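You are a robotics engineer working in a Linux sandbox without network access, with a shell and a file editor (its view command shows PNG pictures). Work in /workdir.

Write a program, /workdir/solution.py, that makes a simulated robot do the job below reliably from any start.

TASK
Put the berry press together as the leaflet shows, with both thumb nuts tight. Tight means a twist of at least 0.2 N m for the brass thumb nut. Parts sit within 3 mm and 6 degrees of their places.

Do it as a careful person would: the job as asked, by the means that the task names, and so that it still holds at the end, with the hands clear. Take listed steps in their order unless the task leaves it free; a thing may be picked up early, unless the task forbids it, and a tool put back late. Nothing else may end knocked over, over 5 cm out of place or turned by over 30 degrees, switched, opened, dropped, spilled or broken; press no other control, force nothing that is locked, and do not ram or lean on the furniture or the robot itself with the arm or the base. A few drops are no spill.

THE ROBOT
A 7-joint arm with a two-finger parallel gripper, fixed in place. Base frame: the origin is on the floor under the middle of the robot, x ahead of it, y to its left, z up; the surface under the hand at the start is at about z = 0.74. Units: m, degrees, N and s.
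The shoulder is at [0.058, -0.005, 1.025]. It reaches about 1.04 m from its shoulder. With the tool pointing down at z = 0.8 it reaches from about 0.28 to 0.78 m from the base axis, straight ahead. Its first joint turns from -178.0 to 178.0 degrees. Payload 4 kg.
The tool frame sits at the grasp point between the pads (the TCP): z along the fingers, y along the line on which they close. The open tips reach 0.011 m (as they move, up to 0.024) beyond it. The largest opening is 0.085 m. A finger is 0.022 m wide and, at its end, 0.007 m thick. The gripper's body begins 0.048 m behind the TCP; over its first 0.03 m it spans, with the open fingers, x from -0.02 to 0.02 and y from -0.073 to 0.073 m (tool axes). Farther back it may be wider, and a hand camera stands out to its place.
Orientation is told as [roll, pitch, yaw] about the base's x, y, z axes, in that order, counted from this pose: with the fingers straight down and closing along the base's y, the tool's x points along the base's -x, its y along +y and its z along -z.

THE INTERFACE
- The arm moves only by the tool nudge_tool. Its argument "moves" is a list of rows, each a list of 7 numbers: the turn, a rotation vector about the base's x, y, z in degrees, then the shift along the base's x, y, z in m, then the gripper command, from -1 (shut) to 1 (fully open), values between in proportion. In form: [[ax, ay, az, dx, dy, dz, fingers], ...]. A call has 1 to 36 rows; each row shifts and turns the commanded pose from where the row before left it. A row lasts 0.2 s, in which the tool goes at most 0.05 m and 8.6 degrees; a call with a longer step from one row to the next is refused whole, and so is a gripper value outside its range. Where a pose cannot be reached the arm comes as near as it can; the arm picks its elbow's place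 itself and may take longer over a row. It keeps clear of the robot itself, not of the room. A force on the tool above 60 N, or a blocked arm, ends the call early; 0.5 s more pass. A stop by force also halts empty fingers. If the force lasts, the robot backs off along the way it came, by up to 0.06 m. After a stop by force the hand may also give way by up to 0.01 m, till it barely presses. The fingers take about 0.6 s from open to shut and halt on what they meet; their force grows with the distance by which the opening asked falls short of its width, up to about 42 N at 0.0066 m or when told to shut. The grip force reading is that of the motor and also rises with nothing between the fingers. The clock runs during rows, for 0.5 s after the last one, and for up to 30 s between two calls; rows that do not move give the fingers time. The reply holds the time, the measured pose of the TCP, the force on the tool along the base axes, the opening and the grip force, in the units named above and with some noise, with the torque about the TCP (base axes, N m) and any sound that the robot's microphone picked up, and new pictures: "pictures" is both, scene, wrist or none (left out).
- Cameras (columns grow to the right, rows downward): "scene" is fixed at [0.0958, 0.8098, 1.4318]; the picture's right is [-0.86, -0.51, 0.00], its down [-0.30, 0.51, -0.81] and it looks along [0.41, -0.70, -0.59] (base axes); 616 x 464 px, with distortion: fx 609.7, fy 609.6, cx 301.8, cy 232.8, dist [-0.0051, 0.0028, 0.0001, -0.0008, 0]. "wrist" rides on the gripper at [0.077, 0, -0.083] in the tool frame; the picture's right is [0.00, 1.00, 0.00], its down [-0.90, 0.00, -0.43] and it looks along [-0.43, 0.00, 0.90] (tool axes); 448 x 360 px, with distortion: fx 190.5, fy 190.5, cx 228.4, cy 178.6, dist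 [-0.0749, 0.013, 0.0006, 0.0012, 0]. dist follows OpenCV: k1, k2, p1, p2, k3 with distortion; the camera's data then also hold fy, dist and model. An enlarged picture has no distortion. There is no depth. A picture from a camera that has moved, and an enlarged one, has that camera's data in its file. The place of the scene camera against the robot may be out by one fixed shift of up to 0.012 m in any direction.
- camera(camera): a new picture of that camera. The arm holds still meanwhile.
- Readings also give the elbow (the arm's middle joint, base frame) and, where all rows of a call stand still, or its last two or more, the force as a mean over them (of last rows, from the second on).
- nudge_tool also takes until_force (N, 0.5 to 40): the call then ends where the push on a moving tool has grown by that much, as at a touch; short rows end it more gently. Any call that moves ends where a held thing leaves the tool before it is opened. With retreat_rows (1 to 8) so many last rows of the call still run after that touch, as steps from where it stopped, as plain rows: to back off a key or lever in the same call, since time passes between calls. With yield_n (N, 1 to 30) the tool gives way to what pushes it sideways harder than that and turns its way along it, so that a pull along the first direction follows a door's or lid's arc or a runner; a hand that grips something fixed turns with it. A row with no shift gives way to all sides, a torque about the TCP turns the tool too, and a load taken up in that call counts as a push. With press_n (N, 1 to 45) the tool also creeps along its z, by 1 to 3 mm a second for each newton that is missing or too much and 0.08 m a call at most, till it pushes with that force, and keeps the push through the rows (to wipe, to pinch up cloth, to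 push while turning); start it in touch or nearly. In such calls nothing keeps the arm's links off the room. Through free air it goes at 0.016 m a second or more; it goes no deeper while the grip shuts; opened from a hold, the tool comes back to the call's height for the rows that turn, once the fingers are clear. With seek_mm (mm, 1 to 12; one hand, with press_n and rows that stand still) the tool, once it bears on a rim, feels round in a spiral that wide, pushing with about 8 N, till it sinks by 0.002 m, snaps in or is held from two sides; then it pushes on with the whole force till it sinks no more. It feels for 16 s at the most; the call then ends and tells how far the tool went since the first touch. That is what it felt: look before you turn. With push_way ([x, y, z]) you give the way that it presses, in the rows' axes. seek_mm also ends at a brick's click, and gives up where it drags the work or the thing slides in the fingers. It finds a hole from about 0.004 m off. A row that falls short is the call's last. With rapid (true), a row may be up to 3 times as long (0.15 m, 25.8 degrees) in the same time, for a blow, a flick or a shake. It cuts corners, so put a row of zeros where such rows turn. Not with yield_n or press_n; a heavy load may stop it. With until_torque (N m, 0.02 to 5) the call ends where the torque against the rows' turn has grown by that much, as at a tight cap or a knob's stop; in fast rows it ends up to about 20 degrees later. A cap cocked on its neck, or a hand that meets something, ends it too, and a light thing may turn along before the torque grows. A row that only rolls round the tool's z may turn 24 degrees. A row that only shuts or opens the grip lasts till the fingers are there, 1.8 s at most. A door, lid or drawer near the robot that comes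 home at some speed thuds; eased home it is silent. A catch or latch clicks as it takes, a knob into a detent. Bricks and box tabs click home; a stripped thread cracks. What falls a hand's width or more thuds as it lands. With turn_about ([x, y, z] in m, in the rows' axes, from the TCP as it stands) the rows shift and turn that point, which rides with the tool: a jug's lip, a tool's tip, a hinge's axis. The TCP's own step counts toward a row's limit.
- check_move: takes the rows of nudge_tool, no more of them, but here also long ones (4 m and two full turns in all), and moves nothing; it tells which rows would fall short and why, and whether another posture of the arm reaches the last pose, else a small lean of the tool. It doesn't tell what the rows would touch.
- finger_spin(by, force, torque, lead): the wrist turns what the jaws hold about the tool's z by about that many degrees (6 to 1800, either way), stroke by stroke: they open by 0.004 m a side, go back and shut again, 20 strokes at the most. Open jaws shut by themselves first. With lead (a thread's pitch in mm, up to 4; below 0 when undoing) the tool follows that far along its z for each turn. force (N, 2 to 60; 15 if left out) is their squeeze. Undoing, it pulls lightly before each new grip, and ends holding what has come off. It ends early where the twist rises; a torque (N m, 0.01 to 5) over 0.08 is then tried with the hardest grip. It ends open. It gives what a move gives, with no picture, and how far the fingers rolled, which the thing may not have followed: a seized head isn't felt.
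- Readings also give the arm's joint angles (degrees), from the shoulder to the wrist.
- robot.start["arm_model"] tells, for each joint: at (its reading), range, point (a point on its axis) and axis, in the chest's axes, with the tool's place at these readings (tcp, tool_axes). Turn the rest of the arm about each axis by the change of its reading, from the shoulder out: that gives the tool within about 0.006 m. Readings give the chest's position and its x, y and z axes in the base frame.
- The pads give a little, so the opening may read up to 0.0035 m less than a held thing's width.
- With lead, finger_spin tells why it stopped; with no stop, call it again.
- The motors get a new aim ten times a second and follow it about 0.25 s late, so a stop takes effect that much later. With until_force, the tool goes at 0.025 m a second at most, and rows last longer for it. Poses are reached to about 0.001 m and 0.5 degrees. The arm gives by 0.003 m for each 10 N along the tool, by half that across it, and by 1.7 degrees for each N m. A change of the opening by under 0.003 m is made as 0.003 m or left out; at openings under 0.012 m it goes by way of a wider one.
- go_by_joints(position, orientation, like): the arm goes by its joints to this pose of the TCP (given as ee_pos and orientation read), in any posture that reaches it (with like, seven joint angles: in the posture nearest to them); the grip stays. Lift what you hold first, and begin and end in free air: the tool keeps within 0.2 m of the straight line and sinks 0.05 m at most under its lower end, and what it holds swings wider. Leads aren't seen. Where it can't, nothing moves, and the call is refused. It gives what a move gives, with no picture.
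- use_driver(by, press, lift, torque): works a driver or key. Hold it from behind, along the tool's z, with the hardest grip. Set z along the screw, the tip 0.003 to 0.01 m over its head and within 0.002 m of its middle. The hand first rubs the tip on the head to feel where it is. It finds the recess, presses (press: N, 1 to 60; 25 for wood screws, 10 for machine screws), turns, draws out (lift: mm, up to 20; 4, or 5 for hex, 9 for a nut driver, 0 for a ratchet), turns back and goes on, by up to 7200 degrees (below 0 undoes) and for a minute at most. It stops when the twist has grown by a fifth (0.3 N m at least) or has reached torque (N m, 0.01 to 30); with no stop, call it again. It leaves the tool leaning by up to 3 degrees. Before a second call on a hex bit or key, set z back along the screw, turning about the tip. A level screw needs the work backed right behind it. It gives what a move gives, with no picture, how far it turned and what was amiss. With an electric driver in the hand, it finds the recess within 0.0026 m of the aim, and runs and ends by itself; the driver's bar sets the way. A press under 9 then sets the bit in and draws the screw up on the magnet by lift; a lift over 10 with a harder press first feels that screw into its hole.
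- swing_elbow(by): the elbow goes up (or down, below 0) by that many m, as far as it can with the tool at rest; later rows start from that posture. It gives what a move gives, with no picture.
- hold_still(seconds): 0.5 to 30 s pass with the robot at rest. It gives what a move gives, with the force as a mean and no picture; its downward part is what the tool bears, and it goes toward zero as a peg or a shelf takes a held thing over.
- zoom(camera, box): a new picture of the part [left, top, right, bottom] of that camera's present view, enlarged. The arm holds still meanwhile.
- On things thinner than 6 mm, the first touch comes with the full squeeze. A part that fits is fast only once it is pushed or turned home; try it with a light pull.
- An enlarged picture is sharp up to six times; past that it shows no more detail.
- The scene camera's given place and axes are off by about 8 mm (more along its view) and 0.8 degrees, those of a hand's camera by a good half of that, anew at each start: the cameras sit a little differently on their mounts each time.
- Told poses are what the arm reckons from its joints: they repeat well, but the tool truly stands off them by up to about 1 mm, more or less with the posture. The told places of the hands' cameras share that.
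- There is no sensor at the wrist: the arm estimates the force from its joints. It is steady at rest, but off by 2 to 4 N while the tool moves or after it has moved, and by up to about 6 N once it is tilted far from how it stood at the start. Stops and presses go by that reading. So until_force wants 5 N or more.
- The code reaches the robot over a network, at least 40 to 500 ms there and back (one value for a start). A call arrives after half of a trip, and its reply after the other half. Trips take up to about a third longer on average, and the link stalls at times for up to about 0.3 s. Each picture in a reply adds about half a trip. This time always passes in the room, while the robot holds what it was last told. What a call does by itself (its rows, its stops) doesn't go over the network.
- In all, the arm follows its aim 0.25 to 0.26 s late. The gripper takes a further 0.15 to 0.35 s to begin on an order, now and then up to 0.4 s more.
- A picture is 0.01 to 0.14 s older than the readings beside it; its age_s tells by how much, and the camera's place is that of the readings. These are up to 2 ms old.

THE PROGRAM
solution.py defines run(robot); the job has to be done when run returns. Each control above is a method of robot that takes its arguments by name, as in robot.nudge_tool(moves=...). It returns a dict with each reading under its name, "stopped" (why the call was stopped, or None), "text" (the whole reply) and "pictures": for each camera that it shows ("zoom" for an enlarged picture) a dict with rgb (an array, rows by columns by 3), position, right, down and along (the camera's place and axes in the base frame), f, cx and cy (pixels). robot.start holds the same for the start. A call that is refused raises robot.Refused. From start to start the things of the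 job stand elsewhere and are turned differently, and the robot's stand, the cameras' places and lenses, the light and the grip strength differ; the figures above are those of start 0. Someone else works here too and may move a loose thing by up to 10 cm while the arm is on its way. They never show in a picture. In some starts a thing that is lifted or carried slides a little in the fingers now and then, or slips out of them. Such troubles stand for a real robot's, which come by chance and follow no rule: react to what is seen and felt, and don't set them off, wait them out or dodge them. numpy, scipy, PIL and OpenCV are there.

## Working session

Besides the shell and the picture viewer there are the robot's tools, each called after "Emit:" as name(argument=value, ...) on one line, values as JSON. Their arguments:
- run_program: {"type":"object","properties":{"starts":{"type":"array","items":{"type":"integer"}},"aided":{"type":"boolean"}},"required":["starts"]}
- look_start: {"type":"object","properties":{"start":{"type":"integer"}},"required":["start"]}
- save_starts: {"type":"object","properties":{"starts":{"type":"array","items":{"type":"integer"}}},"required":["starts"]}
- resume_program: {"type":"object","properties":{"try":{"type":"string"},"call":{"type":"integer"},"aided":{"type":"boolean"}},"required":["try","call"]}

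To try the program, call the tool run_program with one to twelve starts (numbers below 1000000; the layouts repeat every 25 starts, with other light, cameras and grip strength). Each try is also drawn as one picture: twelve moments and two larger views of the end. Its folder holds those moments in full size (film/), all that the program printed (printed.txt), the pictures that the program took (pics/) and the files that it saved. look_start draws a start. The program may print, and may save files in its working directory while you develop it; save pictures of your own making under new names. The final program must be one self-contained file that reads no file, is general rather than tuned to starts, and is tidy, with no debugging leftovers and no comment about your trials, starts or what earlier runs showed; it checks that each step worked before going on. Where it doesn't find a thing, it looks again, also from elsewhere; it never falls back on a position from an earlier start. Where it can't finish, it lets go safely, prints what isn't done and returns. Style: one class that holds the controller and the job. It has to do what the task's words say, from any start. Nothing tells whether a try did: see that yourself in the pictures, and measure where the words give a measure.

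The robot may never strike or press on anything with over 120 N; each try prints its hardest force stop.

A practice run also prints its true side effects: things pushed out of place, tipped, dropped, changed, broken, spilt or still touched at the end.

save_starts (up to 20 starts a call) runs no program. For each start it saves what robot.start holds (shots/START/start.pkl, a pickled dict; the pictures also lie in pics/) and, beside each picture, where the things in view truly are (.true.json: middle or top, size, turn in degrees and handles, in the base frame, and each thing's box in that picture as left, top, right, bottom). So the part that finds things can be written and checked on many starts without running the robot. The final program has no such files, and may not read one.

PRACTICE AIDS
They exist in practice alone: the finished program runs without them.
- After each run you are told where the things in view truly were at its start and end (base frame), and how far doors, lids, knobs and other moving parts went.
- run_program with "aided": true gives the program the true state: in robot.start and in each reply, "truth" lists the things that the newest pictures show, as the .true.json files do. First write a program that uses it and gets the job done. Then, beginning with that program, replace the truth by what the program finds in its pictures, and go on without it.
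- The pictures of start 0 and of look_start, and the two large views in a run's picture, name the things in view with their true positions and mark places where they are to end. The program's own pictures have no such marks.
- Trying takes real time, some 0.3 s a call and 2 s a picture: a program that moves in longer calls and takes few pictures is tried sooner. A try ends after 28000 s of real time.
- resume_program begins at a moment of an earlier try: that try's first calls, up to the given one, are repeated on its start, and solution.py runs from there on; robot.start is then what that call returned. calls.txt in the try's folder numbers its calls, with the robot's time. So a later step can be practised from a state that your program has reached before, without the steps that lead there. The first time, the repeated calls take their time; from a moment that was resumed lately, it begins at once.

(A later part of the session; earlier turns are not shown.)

```bash
cd /workdir; ls; ls src; wc -l src/*.py; ls runs/042_start17; cat runs/042_start17/log.txt | head -150
```

```text
an1041.py
an1041b.py
an1142.py
an1142b.py
an2307.py
an3106.py
an3106b.py
an327.py
anroute.py
build.sh
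cal0.py
cal1.py
covbar.py
d4.npy
dbg.py
dev.py
e1.py
e2.py
e3.py
e4.py
e5.py
e6.py
e7.py
e8.py
e9.py
ed.py
exp.py
final_v1.py
final_v2.py
final_v3.py
flip0.py
flip1.py
flip2.py
m2.py
meas.py
mkexp.py
mont.py
obs.pkl
pics
rp.py
runs
setb.py
shots
showlog.py
sim.py
sim2.py
sim3.py
sim4.py
solution.py
src
src_v022
src_v028
src_v3
start0
survnut.py
t1.py
t10.py
t11.py
t2.py
t3.py
t4.py
t5.py
t6.py
t7.py
t8.py
t9.py
tru.py
updown.py
updown2.py
v
xlib.py
a_geom.py
b_parts.py
b_zkinds.py
c_vision.py
d_search.py
e_arm.py
f_survey.py
g_plan.py
h_job.py
  243 src/a_geom.py
  113 src/b_parts.py
  139 src/b_zkinds.py
  202 src/c_vision.py
  182 src/d_search.py
  228 src/e_arm.py
  111 src/f_survey.py
  105 src/g_plan.py
  326 src/h_job.py
 1649 total
calls.txt
film
film.png
log.txt
o036_take.jpg
o064_take.jpg
o076_take.jpg
o088_take.jpg
o120_take.jpg
o125_take.jpg
o137_take.jpg
o149_take.jpg
o162_take.jpg
o174_take.jpg
o189_take.jpg
o202_take.jpg
o215_take.jpg
o227_take.jpg
o259_take.jpg
o264_take.jpg
o276_take.jpg
o289_take.jpg
pics
printed.txt
s0002.pkl
s0004.pkl
s0006.pkl
s0008.pkl
s0010.pkl
s0012.pkl
s0014.pkl
s0016.pkl
s0018.pkl
s0020.pkl
s0023.pkl
s0025.pkl
s0027.pkl
s0029.pkl
s0031.pkl
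s0033.pkl
s0034.pkl
s0041.pkl
s0043.pkl
s0045.pkl
s0047.pkl
s0049.pkl
s0051.pkl
s0053.pkl
s0055.pkl
s0057.pkl
s0059.pkl
s0061.pkl
s0062.pkl
s0066.pkl
s0071.pkl
s0073.pkl
s0074.pkl
s0078.pkl
s0083.pkl
s0085.pkl
s0086.pkl
s0090.pkl
s0095.pkl
s0096.pkl
s0099.pkl
s0101.pkl
s0103.pkl
s0105.pkl
s0107.pkl
s0109.pkl
s0111.pkl
s0113.pkl
s0115.pkl
s0117.pkl
s0119.pkl
s0120.pkl
s0122.pkl
s0123.pkl
s0127.pkl
s0132.pkl
s0134.pkl
s0135.pkl
s0139.pkl
s0144.pkl
s0146.pkl
s0147.pkl
s0151.pkl
s0156.pkl
s0157.pkl
s0159.pkl
s0160.pkl
s0164.pkl
s0169.pkl
s0171.pkl
s0172.pkl
s0176.pkl
s0181.pkl
s0182.pkl
s0184.pkl
s0186.pkl
s0187.pkl
s0191.pkl
s0196.pkl
s0197.pkl
s0199.pkl
s0200.pkl
s0205.pkl
s0210.pkl
s0212.pkl
s0213.pkl
s0217.pkl
s0222.pkl
s0224.pkl
s0225.pkl
s0229.pkl
s0234.pkl
s0235.pkl
s0238.pkl
s0240.pkl
s0242.pkl
s0244.pkl
s0246.pkl
s0248.pkl
s0250.pkl
s0252.pkl
s0254.pkl
s0256.pkl
s0258.pkl
s0259.pkl
s0261.pkl
s0262.pkl
s0266.pkl
s0271.pkl
s0273.pkl
s0274.pkl
s0278.pkl
s0283.pkl
s0284.pkl
s0286.pkl
s0287.pkl
s0291.pkl
s0296.pkl
s0297.pkl
s0299.pkl
solution.py
[31 t=57 r=57] survey 16 lens [-0.3 -1.3  1.1] table 0.7399 pan[693, -136, 824]L0/0.53 lea[946, -160, 873]L0/0.71 sta[578, 90, 752]L0/0.53 plu[726, 142, 790]L0/0.63 cro[684, -393, 769]L0/0.58 hoo[448, -328, 748]L0/0.57 sta[474, -121, 790]L0/0.58 sta[667, 239, 790]L0/0.57 sta[465, -19, 790]L0/0.58 sta[493, 182, 790]L0/0.60 sta[435, 85, 790]L0/0.57 sta[459, 134, 790]L0/0.57 sta[714, 6, 790]L0/0.55 sta[585, 49, 802]L0/0.49 nut[756, -278, 747]L0/0.66 nut[707, -250, 747]L0/0.65
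[31 t=57 r=58] take nut (756.2,-277.6,739.9 r[0.0, -0.0, 26.0]) w27 tilt15 roll-0 q7 -16 gap9 hold [ 1. -2. 29.]
[36 t=92 r=71]    seen (-0.7,0.0,0.2 r[0.0, 0.0, -5.8]) score 0.39 width 28.1 F 21.5
[36 t=92 r=71] set_down (593.1,-335.8,739.9 r[0.0, 0.0, 30.0])
[37 t=92 r=74]    nudge_tool STOP stopped in row 8: the held thing left the tool;  F [0.4, -0.1, 0.1] T [-0.03, 0.08, -0.12] w 0.0 z 0.8405 
[37 t=95 r=74] PRINT spoil trouble the nut slipped out of the fingers
[37 t=95 r=74] clear_off
[59 t=126 r=110] survey 16 lens [-0.3 -1.3  1.1] table 0.7399 pan[693, -136, 824]L0/0.57 lea[946, -160, 873]L0/0.71 sta[578, 90, 752]L0/0.52 plu[726, 142, 790]L0/0.65 cro[684, -393, 769]L0/0.58 hoo[448, -328, 748]L0/0.57 sta[666, 239, 790]L0/0.59 sta[474, -121, 790]L0/0.58 sta[465, -20, 790]L0/0.57 sta[493, 182, 790]L0/0.60 sta[434, 85, 790]L0/0.58 sta[459, 133, 790]L0/0.57 sta[714, 6, 790]L0/0.57 sta[586, 49, 802]L0/0.49 nut[707, -250, 747]L0/0.64 nut[731, -296, 754]L90/0.55
[59 t=126 r=111] take nut (706.9,-250.2,739.9 r[0.0, 0.0, -51.6]) w27 tilt0 roll-0 q7 -30 gap9 hold [ 0.  0. 27.]
[64 t=161 r=125]    seen (-0.2,-0.6,0.3 r[0.0, -0.0, -0.7]) score 0.34 width 27.3 F 21.8
[64 t=161 r=125] set_down (593.1,-335.8,739.9 r[0.0, 0.0, 0.0])
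[66 t=166 r=131]    load (0.7,-0.4,0.1 r[0.0, -0.6, -0.0]) 0.77
[71 t=173 r=136]    now (-0.1,0.9,0.1 r[-0.0, -0.0, 1.1]) 0.72
[71 t=173 r=137] take nut (593.0,-334.9,740.0 r[-0.0, -0.0, 1.1]) w27 tilt45 roll-0 q7 -126 gap9 hold [ 8. 13. 28.]
[76 t=188 r=144]    seen (0.3,0.3,0.2 r[-0.0, 0.0, -0.2]) score 0.30 width 27.3 F 21.6
[76 t=188 r=144] set_down (596.7,-329.5,753.3 r[77.9, -45.0, -0.0])
[78 t=193 r=150]    load (-1.7,-1.8,0.2 r[-0.9, 0.6, -0.1]) 0.72
[83 t=200 r=155]    now (0.3,-0.1,-0.4 r[-0.9, -1.5, -0.0]) 0.68
[83 t=200 r=155] take nut (597.2,-329.3,753.3 r[77.3, -46.2, -1.4]) w27 tilt30 roll-0 q7 62 gap9 hold [ 8. 13. -8.]
[88 t=217 r=164]    seen (0.7,-0.1,-0.5 r[0.9, 1.6, 0.0]) score 0.36 width 27.3 F 21.4
[88 t=217 r=164] set_down (593.1,-335.8,754.4 r[155.9, -90.0, -0.0])
[90 t=222 r=171]    load (0.3,-0.3,0.5 r[-0.4, 0.2, 0.1]) 0.67
[95 t=230 r=175]    now (0.3,-0.6,-0.1 r[-0.0, 0.0, 2.3]) 0.65
[96 t=230 r=176] TRUTH spoilt [([0.593, -0.335, 0.748], 180), ([0.73, -0.296, 0.754], 90)]
[96 t=230 r=176] clear_off
[117 t=266 r=218] survey 16 lens [-0.3 -1.3  1.1] table 0.7399 pan[693, -136, 824]L0/0.56 lea[946, -160, 873]L0/0.69 sta[578, 90, 752]L0/0.53 plu[726, 142, 790]L0/0.65 cro[684, -393, 769]L0/0.58 hoo[448, -328, 748]L0/0.58 sta[465, -20, 790]L0/0.58 sta[666, 239, 790]L0/0.58 sta[474, -120, 790]L0/0.59 sta[493, 182, 790]L0/0.61 sta[460, 133, 790]L0/0.59 sta[435, 85, 790]L0/0.58 sta[714, 6, 790]L0/0.55 sta[586, 49, 802]L0/0.48 nut[594, -335, 745]L0/0.60 nut[731, -296, 754]L90/0.55
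[117 t=266 r=218] RECOVER
[117 t=266 r=218] take nut (593.6,-335.0,739.9 r[-0.0, 0.0, -4.6]) w27 tilt0 roll0 q7 -3 gap9 hold [ 0.  0. 27.]
[120 t=294 r=236]    seen (-0.3,-0.9,14.5 r[180.0, 3.4, 0.0]) score 0.41 width 44.9 F 0.1
[120 t=294 r=236] take nut (593.2,-335.8,754.4 r[180.0, -3.9, -0.0]) w27 tilt30 roll-0 q7 61 gap9 hold [  5.  -8. -14.]
[125 t=309 r=246]    seen (0.9,-0.1,-0.9 r[-0.0, -0.0, -3.9]) score 0.25 width 27.3 F 22.3
[125 t=309 r=246] set_down (589.5,-342.1,753.3 r[-93.4, -0.0, -46.7])
[127 t=315 r=253]    load (0.7,-0.7,0.1 r[0.1, 0.2, -0.0]) 0.74
[132 t=323 r=260]    now (0.2,-0.5,0.1 r[-0.1, 0.1, 0.0]) 0.69
[132 t=323 r=261] take nut (724.1,-299.4,753.7 r[-79.9, 49.2, -49.2]) w27 tilt31 roll-17 q7 62 gap9 hold [ 11. -20.   4.]
[137 t=336 r=268]    seen (1.0,-0.6,-0.4 r[-0.0, -1.3, 0.0]) score 0.39 width 28.1 F 21.5
[137 t=336 r=268] set_down (484.4,-215.6,753.3 r[-94.6, 25.4, -69.3])
[139 t=341 r=274]    load (1.2,-1.3,2.3 r[1.6, -1.8, 5.2]) 0.74
[141 t=343 r=277]    nudge_tool STOP stopped in row 4: the force on the tool changed  F [-3.0, -0.6, 0.1] T [-0.04, -0.2, -0.16] w 0.0277 z 0.7765 
[144 t=349 r=280]    now (1.1,0.1,-0.3 r[-0.3, 0.5, -0.0]) 0.63
[144 t=349 r=280] take nut (589.5,-342.0,753.9 r[-93.5, 0.1, -46.8]) w27 tilt30 roll-0 q7 62 gap9 hold [  8. -13.  26.]
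[149 t=362 r=288]    seen (0.7,0.2,1.2 r[0.5, -0.8, 0.0]) score 0.28 width 27.3 F 21.9
[149 t=362 r=288] set_down (593.1,-335.8,739.9 r[0.0, 0.0, -60.0])
[151 t=367 r=295]    load (0.1,0.7,-0.9 r[-0.2, -0.0, -0.1]) 0.73
[156 t=374 r=301]    now (-0.2,-0.2,-0.0 r[-0.0, -0.0, -0.4]) 0.70
[157 t=374 r=302] TRUTH recovered [([0.593, -0.335, 0.747], 0), ([0.491, -0.213, 0.754], 90)]
[157 t=374 r=304] take nut (484.6,-216.6,753.8 r[-94.6, 25.9, -69.7]) w27 tilt0 roll0 q7 56 gap9 hold [ 11. -19.   9.]
[162 t=388 r=311]    seen (0.4,-0.3,0.3 r[0.0, -0.1, 0.0]) score 0.33 width 27.3 F 22.0
[162 t=388 r=311] set_down (452.8,-212.3,753.3 r[29.6, -110.4, 110.4])
[164 t=395 r=320]    load (0.1,-0.1,0.0 r[-0.7, -0.5, -0.0]) 0.76
[169 t=402 r=326]    now (-1.6,-1.7,-0.7 r[0.1, -0.1, 0.0]) 0.67
[169 t=402 r=326] take nut (455.1,-211.6,754.0 r[29.7, -110.4, 110.5]) w27 tilt30 roll-0 q7 -32 gap9 hold [  8. -13.  26.]
[174 t=413 r=333]    seen (0.2,-0.0,0.6 r[0.4, -0.6, 0.0]) score 0.34 width 28.1 F 22.1
[174 t=413 r=333] set_down (463.8,-198.7,739.9 r[0.0, 0.0, -30.0])
[176 t=422 r=345]    load (-0.0,1.0,-1.0 r[-0.1, -0.2, -0.0]) 0.74
[181 t=429 r=351]    now (0.6,-0.3,0.2 r[-0.0, 0.0, -1.1]) 0.74
[182 t=429 r=352] TRUTH recovered [([0.593, -0.335, 0.747], 0), ([0.464, -0.199, 0.747], 0)]
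[182 t=429 r=352] clear_off
[183 t=429 r=353]    SHORT ['out of reach, approached as far as the arm can: row 10 (row 10: joint 6 at its end (1 is at the shoulder); short by 0.009 m and 1.0 degrees)']
[184 t=433 r=354] TRUTH end [([0.593, -0.335, 0.747], 0), ([0.464, -0.199, 0.747], 0)]
[184 t=433 r=354] PRINT cycle 0 done 2 moves 5 troubles 0 true tilts [0, 0]
[184 t=433 r=354] take nut (592.8,-335.8,739.9 r[-0.0, -0.0, -60.4]) w27 tilt60 roll0 q7 126 gap9 hold [  8. -13.  26.]
[189 t=445 r=361]    seen (-0.0,0.2,-0.0 r[-0.0, -0.0, 0.6]) score 0.31 width 27.3 F 21.7
[189 t=445 r=361] set_down (589.5,-342.1,753.3 r[-93.4, -0.0, -46.7])
[191 t=451 r=367]    load (1.1,-0.7,-0.1 r[-3.0, -1.9, -0.1]) 0.71
[196 t=458 r=373]    now (1.2,0.2,-0.5 r[0.2, -0.4, 0.0]) 0.69
[197 t=458 r=374] TRUTH spoilt [([0.593, -0.336, 0.754], 90), ([0.464, -0.199, 0.747], 0)]
[197 t=458 r=374] take nut (464.2,-199.3,740.2 r[-0.0, 0.0, -31.1]) w27 tilt30 roll0 q7 -3 gap9 hold [11.  0. 28.]
[202 t=472 r=383]    seen (0.1,-0.5,0.5 r[-0.0, -0.0, -3.2]) score 0.41 width 27.3 F 21.7
[202 t=472 r=383] set_down (463.8,-191.5,753.3 r[69.3, -69.3, 69.3])
[205 t=484 r=396]    load (0.8,-0.7,0.6 r[-0.2, -0.1, 0.1]) 0.74
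[210 t=491 r=401]    now (0.6,0.3,-0.3 r[0.4, -0.0, 0.0]) 0.68
[210 t=491 r=402] take nut (463.5,-191.2,753.9 r[69.6, -69.1, 69.5]) w27 tilt0 roll-0 q7 -63 gap9 hold [22.  0.  9.]
[215 t=508 r=411]    seen (0.6,0.6,0.1 r[-0.5, -0.0, 0.0]) score 0.31 width 27.3 F 21.5
[215 t=508 r=411] set_down (551.4,-395.9,753.3 r[-90.7, -52.4, -90.7])
[217 t=517 r=420]    load (0.8,0.7,0.4 r[-0.1, -1.0, -0.3]) 0.75
[222 t=525 r=424]    now (0.5,-0.8,-0.4 r[-0.2, -0.0, 0.0]) 0.69
[222 t=525 r=424] take nut (550.6,-395.9,753.8 r[-90.9, -52.3, -90.9]) w27 tilt30 roll0 q7 -58 gap9 hold [16.  0. -8.]
[227 t=541 r=434]    seen (-0.2,-1.2,-0.7 r[-0.8, 0.0, 0.0]) score 0.42 width 27.3 F 21.8
[227 t=541 r=434] set_down (443.7,-336.0,754.4 r[173.9, 46.6, 0.0])
[229 t=548 r=441]    load (-0.2,-0.3,1.8 r[0.1, 3.6, 0.1]) 0.66
[234 t=556 r=447]    now (-0.7,0.3,-0.2 r[-0.0, 0.0, -0.1]) 0.66
[235 t=556 r=447] TRUTH spoilt [([0.593, -0.336, 0.754], 90), ([0.443, -0.337, 0.748], 180)]
[235 t=556 r=447] clear_off
[236 t=556 r=449]    SHORT ['out of reach, approached as far as the arm can: row 10 (row 10: joint 6 at its end (1 is at the shoulder); short by 0.015 m and 1.0 degrees)']
[256 t=592 r=489] survey 16 lens [-0.3 -1.3  1.1] table 0.7399 pan[707, -159, 824]L0/0.56 lea[946, -160, 873]L0/0.69 sta[578, 90, 752]L0/0.53 plu[726, 141, 790]L0/0.63 cro[684, -393, 769]L0/0.58 hoo[448, -328, 748]L0/0.57 sta[666, 238, 790]L0/0.59 sta[474, -121, 790]L0/0.58 sta[465, -20, 790]L0/0.59 sta[493, 182, 790]L0/0.59 sta[434, 85, 790]L0/0.57 sta[459, 133, 790]L0/0.57 sta[714, 5, 790]L0/0.55 sta[585, 49, 802]L0/0.48 nut[444, -336, 746]L0/0.62 nut[594, -336, 754]L90/0.53
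[256 t=592 r=489] RECOVER
[256 t=592 r=489] take nut (443.6,-336.1,739.9 r[-0.0, 0.0, 1.5]) w27 tilt0 roll0 q7 13 gap9 hold [ 0.  0. 27.]
[259 t=622 r=500]    seen (-0.7,-1.0,14.5 r[180.0, -0.5, 0.0]) score 0.41 width 44.9 F 0.0
[259 t=622 r=500] take nut (442.9,-337.1,754.4 r[180.0, 1.8, 0.0]) w27 tilt30 roll0 q7 8 gap9 hold [  8.   5. -14.]
[264 t=634 r=506]    seen (0.3,0.1,-0.8 r[-0.0, -0.0, 4.9]) score 0.26 width 27.7 F 21.7
[264 t=634 r=506] set_down (447.3,-329.7,753.3 r[64.2, -64.2, 23.5])
[266 t=642 r=514]    load (0.7,0.9,-0.7 r[-0.0, -0.0, -0.1]) 0.75
[271 t=650 r=518]    now (1.7,-1.3,0.6 r[-0.1, -0.0, -0.0]) 0.68
[271 t=650 r=519] take nut (589.8,-342.1,754.0 r[-87.7, 24.0, -24.0]) w27 tilt46 roll6 q7 -116 gap5 hold [ -0. -16.  28.]
[276 t=663 r=525]    seen (0.1,-0.5,0.2 r[-0.0, -0.5, 0.0]) score 0.38 width 27.7 F 21.4
[276 t=663 r=525] set_down (593.1,-335.8,739.9 r[0.0, 0.0, -30.0])
[278 t=668 r=531]    load (0.6,-1.5,-1.1 r[0.1, -4.0, -4.8]) 0.74
[283 t=676 r=535]    now (0.0,0.0,0.8 r[-0.0, 0.0, -3.5]) 0.72
[284 t=676 r=536] TRUTH recovered [([0.594, -0.334, 0.747], 0), ([0.445, -0.338, 0.754], 90)]
[284 t=676 r=536] take nut (448.8,-331.1,754.1 r[64.2, -64.3, 23.5]) w27 tilt30 roll0 q7 -44 gap9 hold [13.  8. 26.]
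[289 t=689 r=541]    seen (-0.1,0.3,1.2 r[-0.6, -0.4, -0.0]) score 0.35 width 28.1 F 22.3
[289 t=689 r=541] set_down (443.7,-336.0,739.9 r[0.0, 0.0, 30.0])
[291 t=694 r=547]    load (1.2,1.1,0.2 r[0.2, 0.2, -0.1]) 0.74
[296 t=702 r=551]    now (-0.2,-1.0,0.2 r[0.0, -0.0, 3.2]) 0.73
[297 t=702 r=553] TRUTH recovered [([0.594, -0.334, 0.747], 0), ([0.444, -0.337, 0.747], 0)]
[297 t=702 r=553] clear_off
[299 t=708 r=555] TRUTH end [([0.594, -0.334, 0.747], 0), ([0.444, -0.337, 0.747], 0)]
[299 t=708 r=555] PRINT cycle 1 done 2 moves 3 troubles 0 true tilts [0, 0]
```

```bash
cd /workdir; cat build.sh; cat exp.py
```

```text
#!/bin/bash
# build.sh [dev]
cd /workdir
python - "$@" <<'PY'
import glob,sys,re
out=''
for f in sorted(glob.glob('src/*.py')):
    s=open(f).read()
    out+= s if (not out or s.startswith('\n')) else '\n\n'+s
out=re.sub(r'\n{4,}','\n\n\n',out).rstrip('\n')+'\n'
out=re.sub(r'(?<!\n)\n\n(# -----|class )',r'\n\n\n\1',out)
if len(sys.argv)>1: out+='\n\n'+open(sys.argv[1]+'.py').read()
open('solution.py','w').write(out)
PY
# ---- dev logging (not part of the final program)
import time as _time
_LOG = open('log.txt', 'w')
_J = {}
_T0 = _time.time()
SKIP = ()
def _log(*a):
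    j = _J.get('j')
    print(f"[{_J.get('n',0)} t={j.reply['time_s']:.0f} r={_time.time()-_T0:.0f}]" if j else '', *a, file=_LOG, flush=True)
def _fmt(f):
    return f"({f[0,3]*1000:.1f},{f[1,3]*1000:.1f},{f[2,3]*1000:.1f} r{np.degrees(rotvec(f[:3,:3])).round(1).tolist()})"
def _overlay(view, items, name):
    im = cv2.resize(view.rgb[..., ::-1], None, fx=2, fy=2, interpolation=cv2.INTER_CUBIC)
    ts = [Record(body=b, frame=f) for b, f in items]
    for i, t in enumerate(ts):
        for p in outline(view, t.body, t.frame, [o for o in ts if o is not t], 3.0).pixels:
            cv2.circle(im, tuple(int(round(v * 16)) for v in (p + .5) * 2 - .5), 12, [(255, 255, 0), (0, 255, 0)][i % 2], -1, cv2.LINE_AA, 4)
    cv2.imwrite(f"o{_J['n']:03d}_{name}.jpg", im, [1, 80])
class _Robot:
    def __init__(s, r): s.r = r; s.start = r.start; s.Refused = r.Refused
    def __getattr__(s, k):
        def call(**a):
            _J['n'] = _J.get('n', 0) + 1
            out = getattr(s.r, k)(**a)
            if out.get('truth'): _J['truth'] = out['truth']
            if out.get('stopped') or k == 'finger_spin': _log('  ', k, 'STOP', str(out.get('stopped'))[:48], 'F', out.get('wrist_force'), 'T', out.get('torque'), 'w', out.get('grip_width'), 'z', out['ee_pos'][2], out.get('fingers rolled', ''))
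            if 'sound' in out.get('text', '').lower() or 'heard' in out.get('text', '').lower(): _log('   SOUND', [l for l in out['text'].split('\n') if 'sound' in l.lower() or 'heard' in l.lower()])
            if 'short' in out.get('text', '').lower(): _log('   SHORT', [l for l in out['text'].split('\n') if 'short' in l.lower()])
            return out
        return call
_fit0 = fit
def fit(*a, **k):
    _J['fit'] = r = _fit0(*a, **k); _J['best'] = max(_J.get('prev', 0), r.score); _J['prev'] = r.score; return r
class _Done(Exception): pass
class Dev(BerryPress):
    def __init__(s, r):
        super().__init__(r); _J['j'] = s
    def look(s, points=None):
        s.view = v = super().look(points)
        import pickle
        pickle.dump(dict(png=cv2.imencode('.jpg', v.rgb, [1, 97])[1], view={k: x for k, x in vars(v).items() if k != 'rgb'}, lens=s.lens_error, table=s.table,
                         things=[(t.kind.name, t.frame) for t in s.things], load=s.load and (s.load.kind.name, s.load.frame), filled=[x.filled for x in s.seats]), open(f"s{_J['n']:04d}.pkl", 'wb'))
        return v
    def survey(s, o):
        super().survey(o)
        _log('survey', len(s.things), 'lens', (s.lens_error[:3] * 1000).round(1), 'table', round(s.table, 4), *[f"{t.kind.name[:3]}{np.round(apply(t.frame,t.body.middle)*1000).astype(int).tolist()}L{lean(t.frame):.0f}/{getattr(t,'score',0):.2f}" for t in s.things])
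    def take(s, p):
        t = p.thing.frame @ p.grip.take; f0 = p.thing.frame
        _log('take', p.thing.kind.name, _fmt(f0), f'w{p.grip.width*1000:.0f} tilt{180-lean(t):.0f} roll{np.degrees(np.arcsin(t[2,1])):.0f} q7 {s.posture(t)[6]:.0f} gap{p.gap*1000:.0f} hold', (p.grip.hold[:3, 3] * 1000).round())
        try: return super().take(p)
        finally:
            _log('   seen', _fmt(inverse(f0) @ p.thing.frame), f"score {_J['best']:.2f} width {s.width*1000:.1f} F {s.reply['grip_force']}")
            _overlay(s.view, [(p.thing.body, p.thing.frame)], 'take')
    def sight_load(s, v):
        f0 = s.load.frame
        try: super().sight_load(v)
        finally: _log('   load', _fmt(inverse(f0) @ s.load.frame), f"{_J['best']:.2f}")
    def sight_press(s, v, o):
        f0 = s.press.frame
        try: super().sight_press(v, o)
        finally:
            _log('   press', _fmt(inverse(f0) @ s.press.frame), f"{_J['fit'].score:.2f}")
            if s.load: _overlay(v, [(s.press.body, s.press.frame), (s.load.body, v.tool @ s.load.frame)], 'seat')
    def insert(s, seat):
        s.seat = seat; _log('insert', _fmt(seat))
        try: super().insert(seat)
        finally: s.seat = None
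    def move(s, *g, **o):
        r = super().move(*g, **o)
        if getattr(s, 'seat', None) is not None and s.load and o.get('speed', 1) < 0.04:
            _log('   at', _fmt(inverse(s.press.frame @ s.seat) @ s.tool @ s.load.frame), 'F', s.reply['wrist_force'])
        elif g and not r and apart(s.tool, g[-1])[0] > 0.004: _log('   OFF', _fmt(inverse(g[-1]) @ s.tool), s.reply['joint angles'])
        return r
    def sight_seated(s, thing):
        f0 = thing.frame
        try: super().sight_seated(thing)
        finally:
            _log('   seated', thing.kind.name, _fmt(inverse(f0) @ thing.frame), f"z {(thing.frame[2,3]-s.press.frame[2,3])*1000:.1f} {_J['best']:.2f}")
            _overlay(s.view, [(s.press.body, s.press.frame), (thing.body, thing.frame)], 'confirm')
    def search_seats(s, kind):
        r = super().search_seats(kind); _log('search_seats', [(_fmt(inverse(s.press.frame) @ t.frame), round(t.score, 2)) for t in r]); return r
    def next_seat(s):
        keep = s.seats
        s.seats = [x for x in keep if x.kind.name not in SKIP]
        try:
            if all(x.filled for x in s.seats): raise _Done()
            return super().next_seat()
        finally: s.seats = keep
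    def set_down(s, goal):
        _log('set_down', _fmt(goal)); super().set_down(goal); _log('   now', _fmt(inverse(goal) @ s.things[-1].frame), f"{_J['fit'].score:.2f}")
    def draw_pan_near(s):
        f0 = s.press.frame; r = super().draw_pan_near()
        if r: _log('dragged', _fmt(inverse(f0) @ s.press.frame))
        return r
    def clear_off(s):
        import sys
        _log('clear_off'); super().clear_off()
_print = print
def print(*a, **k):
    if 'file' not in k: _log('PRINT', *a); a = (f"[{_J.get('n')}]",) + a
    _print(*a, **k)
def run(robot):
    t0 = _time.time(); c0 = _time.process_time()
    j = Dev(_Robot(robot))
    try: j.assemble()
    except _Done: j.clear_off(); print('done (partial)')
    print(f"sim {j.reply['time_s']:.0f}s real {_time.time()-t0:.0f}s cpu {_time.process_time()-c0:.0f}s")

def run(robot):
    j = Dev(_Robot(robot))
    j.survey(0)
    def truth(tag):
        j.look(); _log('TRUTH', tag, [(t['centre'], t['tilt']) for t in (_J.get('truth') or []) if 'nut' in t['name']])
    def tip(nut, stances):
        for _ in range(4):
            if abs(lean(nut.frame) - lean(stances[0])) < 20: return nut
            places = j.free_places(nut, stances)
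            plan = places and j.plan([nut], places, False)
            if not plan:
                places = j.free_places(nut, NUT.rests[round(lean(nut.frame) / 90)]); plan = places and j.plan([nut], places, False)
            if not plan: raise RuntimeError('no plan to tip')
            if j.take(plan):
                j.places_used.append(plan.goal); j.set_down(plan.goal); nut = j.things[-1]
        return nut
    for cycle in range(2):
        for k in range(2):
            try:
                nut = [t for t in j.things if t.kind is NUT][0]; j.places_used = []; j.grips_tried = []
                nut = tip(nut, NUT.rests[1])
                if (k + cycle) % 2 == 0 or cycle == 0: nut = tip(nut, NUT.rests[2])
                truth('spoilt')
            except RuntimeError as e:
                print('spoil trouble', e); j.clear_off(); j.survey(0)
        j.clear_off(); j.survey(0)
        _log('RECOVER')
        done = []; moves = troubles = 0; j.places_used = []; j.grips_tried = []
        for _ in range(24):
            left = [t for t in j.things if t.kind is NUT and not any(apart(t.frame, d)[0] < 0.012 for d in done)]
            if not left: break
            nut = left[0]
            try:
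                j.rearrange([nut])
                if not any(t is nut for t in j.things):
                    moves += 1
                    if lean(j.things[-1].frame) < 5:
                        done.append(j.things[-1].frame); truth('recovered'); j.places_used = []; j.grips_tried = []
            except RuntimeError as e:
                troubles += 1; print('recover trouble', e); j.clear_off(); j.survey((0, 7, -7)[troubles % 3])
        j.clear_off(); truth('end'); print('cycle', cycle, 'done', len(done), 'moves', moves, 'troubles', troubles, 'true tilts', [t['tilt'] for t in _J['truth'] if 'nut' in t['name']])
```

```bash
cd /workdir; cat runs/042_start17/printed.txt; sed -n 180,260p runs/042_start17/calls.txt | cut -c1-160; cat rp.py; cat mont.py
```

```text
[37] spoil trouble the nut slipped out of the fingers
[184] cycle 0 done 2 moves 5 troubles 0 true tilts [0, 0]
[299] cycle 1 done 2 moves 3 troubles 0 true tilts [0, 0]
180 429.1 s nudge_tool
181 429.5 s zoom
182 430.2 s camera
183 433.4 s nudge_tool
184 433.8 s camera
185 438.5 s nudge_tool
186 438.9 s camera
187 439.6 s zoom
188 443.1 s nudge_tool
189 445.1 s nudge_tool
190 450.7 s nudge_tool
191 451.1 s zoom
192 452.4 s nudge_tool
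193 454.1 s nudge_tool
194 455.9 s nudge_tool
195 457.8 s nudge_tool
196 458.2 s zoom
197 458.8 s camera
198 465.6 s nudge_tool
199 466.0 s camera
200 466.7 s zoom
201 470.1 s nudge_tool
202 472.1 s nudge_tool
203 482.0 s nudge_tool
204 483.7 s nudge_tool
205 484.1 s zoom
206 485.7 s nudge_tool
207 487.4 s nudge_tool
208 489.3 s nudge_tool
209 491.2 s nudge_tool
210 491.6 s zoom
211 501.5 s nudge_tool
212 501.9 s camera
213 502.6 s zoom
214 505.9 s nudge_tool
215 508.1 s nudge_tool
216 517.0 s nudge_tool
217 517.4 s zoom
218 518.9 s nudge_tool
219 520.6 s nudge_tool
220 522.8 s nudge_tool
221 524.7 s nudge_tool
222 525.1 s zoom
223 534.9 s nudge_tool
224 535.3 s camera
225 536.0 s zoom
226 539.3 s nudge_tool
227 541.3 s nudge_tool
228 547.8 s nudge_tool
229 548.1 s zoom
230 549.8 s nudge_tool
231 552.4 s nudge_tool
232 554.2 s nudge_tool
233 556.1 s nudge_tool
234 556.5 s zoom
235 557.1 s camera
236 560.3 s nudge_tool
237 567.1 s go_by_joints
238 567.5 s camera
239 570.0 s nudge_tool
240 570.4 s camera
241 572.9 s nudge_tool
242 573.2 s camera
243 575.8 s nudge_tool
244 576.2 s camera
245 578.7 s nudge_tool
246 579.0 s camera
247 582.0 s nudge_tool
248 582.4 s camera
249 585.0 s nudge_tool
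250 585.4 s camera
251 587.2 s nudge_tool
252 587.6 s camera
253 589.6 s nudge_tool
254 590.0 s camera
255 591.9 s nudge_tool
256 592.3 s camera
257 622.0 s nudge_tool
258 622.4 s camera
259 623.0 s zoom
260 627.2 s nudge_tool
import json,glob,os,re,pickle,sys
import numpy as np, cv2
exec(open('/tmp/clean.py').read()) if os.path.exists('/tmp/clean.py') else None
def views_of(run):
    calls=[l.split() for l in open(f'{run}/calls.txt')]
    ns=[int(c[0]) for c in calls if c[-1] in('camera','zoom')]
    fs=sorted([f for f in glob.glob(f'{run}/pics/*.png') if not os.path.basename(f).startswith('000')],key=lambda f:int(os.path.basename(f).split('_')[0]))
    return dict(zip(ns,fs))
def load(f,opening,lens=None):
    d=json.load(open(f[:-4]+'.json')); d['rgb']=cv2.imread(f)[...,::-1].copy()
    v=make_view(d); v.opening=opening
    w=make_view({**d})
    return v
def ov(view,items,s=2):
    im=cv2.resize(view.rgb[...,::-1],None,fx=s,fy=s,interpolation=cv2.INTER_CUBIC)
    ts=[Record(body=b,frame=f) for b,f in items]
    for i,t in enumerate(ts):
        for p in outline(view,t.body,t.frame,[o for o in ts if o is not t],3.0).pixels:
            cv2.circle(im,tuple(int(round(v*16)) for v in (p+.5)*s-.5),12,[(0,255,0),(255,255,0)][i%2],-1,cv2.LINE_AA,4)
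    return im
def fmt(f): return f"({f[0,3]*1000:.1f},{f[1,3]*1000:.1f},{f[2,3]*1000:.1f} r{np.degrees(rotvec(f[:3,:3])).round(1).tolist()})"
def setup(run,s,pan):
    st=pickle.load(open(f'shots/{s}/start.pkl','rb'))
    tool=pose(st["ee_pos"],Rotation.from_euler("xyz",st["orientation"],degrees=True).as_matrix()@TOOL_DOWN)
    mount=inverse(tool)@make_view(st['pictures']['wrist']).told
    V=views_of(run); ns=sorted(V)
    def get(n,opening,lens=None):
        v=load(V[n],opening); v.tool=v.told@inverse(mount)
        if lens is not None: v.frame=nudged(v.told,lens)
        return v
    vs=[get(n,85) for n in ns[:15]]
    f=polish(vs[:10],make_thing(PAN,pan),[]).frame
    c=calibrate(vs[10:]+vs[:10],PAN.body,f)
    return get,c
KINDS={k.name:k for k in (PAN,LEAFLET,STAND)+PARTS}
def state(run,n):
    d=pickle.load(open(f'{run}/s{n:04d}.pkl','rb')); v=Record(**d['view'],rgb=cv2.imdecode(d['png'],1)); v.slopes=None
    j=BerryPress.__new__(BerryPress); j.table=d['table']; j.lens_error=d['lens']; j.things=[make_thing(KINDS[k],f) for k,f in d['things']]; j.press=j.things[0] if j.things else None
    j.seats=[Record(kind=k,frame=f,filled=False) for k in PARTS for f in k.seats]
    for s,fl in zip(j.seats,d['filled']):
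        s.filled=fl
        if fl:
            parts=[moved(p,s.frame) for p in s.kind.body.parts]
            if s.kind is HOOP or s.kind is PLUNGER: parts=[Record(**{**vars(p),'edges':p.edges[:0]}) for p in parts]
            j.press.body=shape(j.press.body.parts+parts)
    j.load=d['load'] and Record(kind=KINDS[d['load'][0]],body=KINDS[d['load'][0]].body,frame=d['load'][1],unsquared=[])
    return j,v
import sys, cv2, numpy as np
def mont(files,out,cols=2,w=None,label=True):
    ims=[cv2.imread(f) if isinstance(f,str) else f for f in files]
    if w: ims=[cv2.resize(i,(w,int(i.shape[0]*w/i.shape[1])),interpolation=cv2.INTER_AREA if w<i.shape[1] else cv2.INTER_CUBIC) for i in ims]
    H=max(i.shape[0] for i in ims);W=max(i.shape[1] for i in ims)
    rows=(len(ims)+cols-1)//cols
    M=np.zeros((rows*H,cols*W,3),np.uint8)
    for k,i in enumerate(ims):
        r,c=divmod(k,cols);M[r*H:r*H+i.shape[0],c*W:c*W+i.shape[1]]=i
        if label and isinstance(files[k],str): cv2.putText(M,files[k].split('/')[-1][:-4],(c*W+3,r*H+14),0,0.45,(255,0,255),1)
    cv2.imwrite(out,M)
if __name__=='__main__':
    mont(sys.argv[4:],sys.argv[1],int(sys.argv[2]),int(sys.argv[3]) or None)
```

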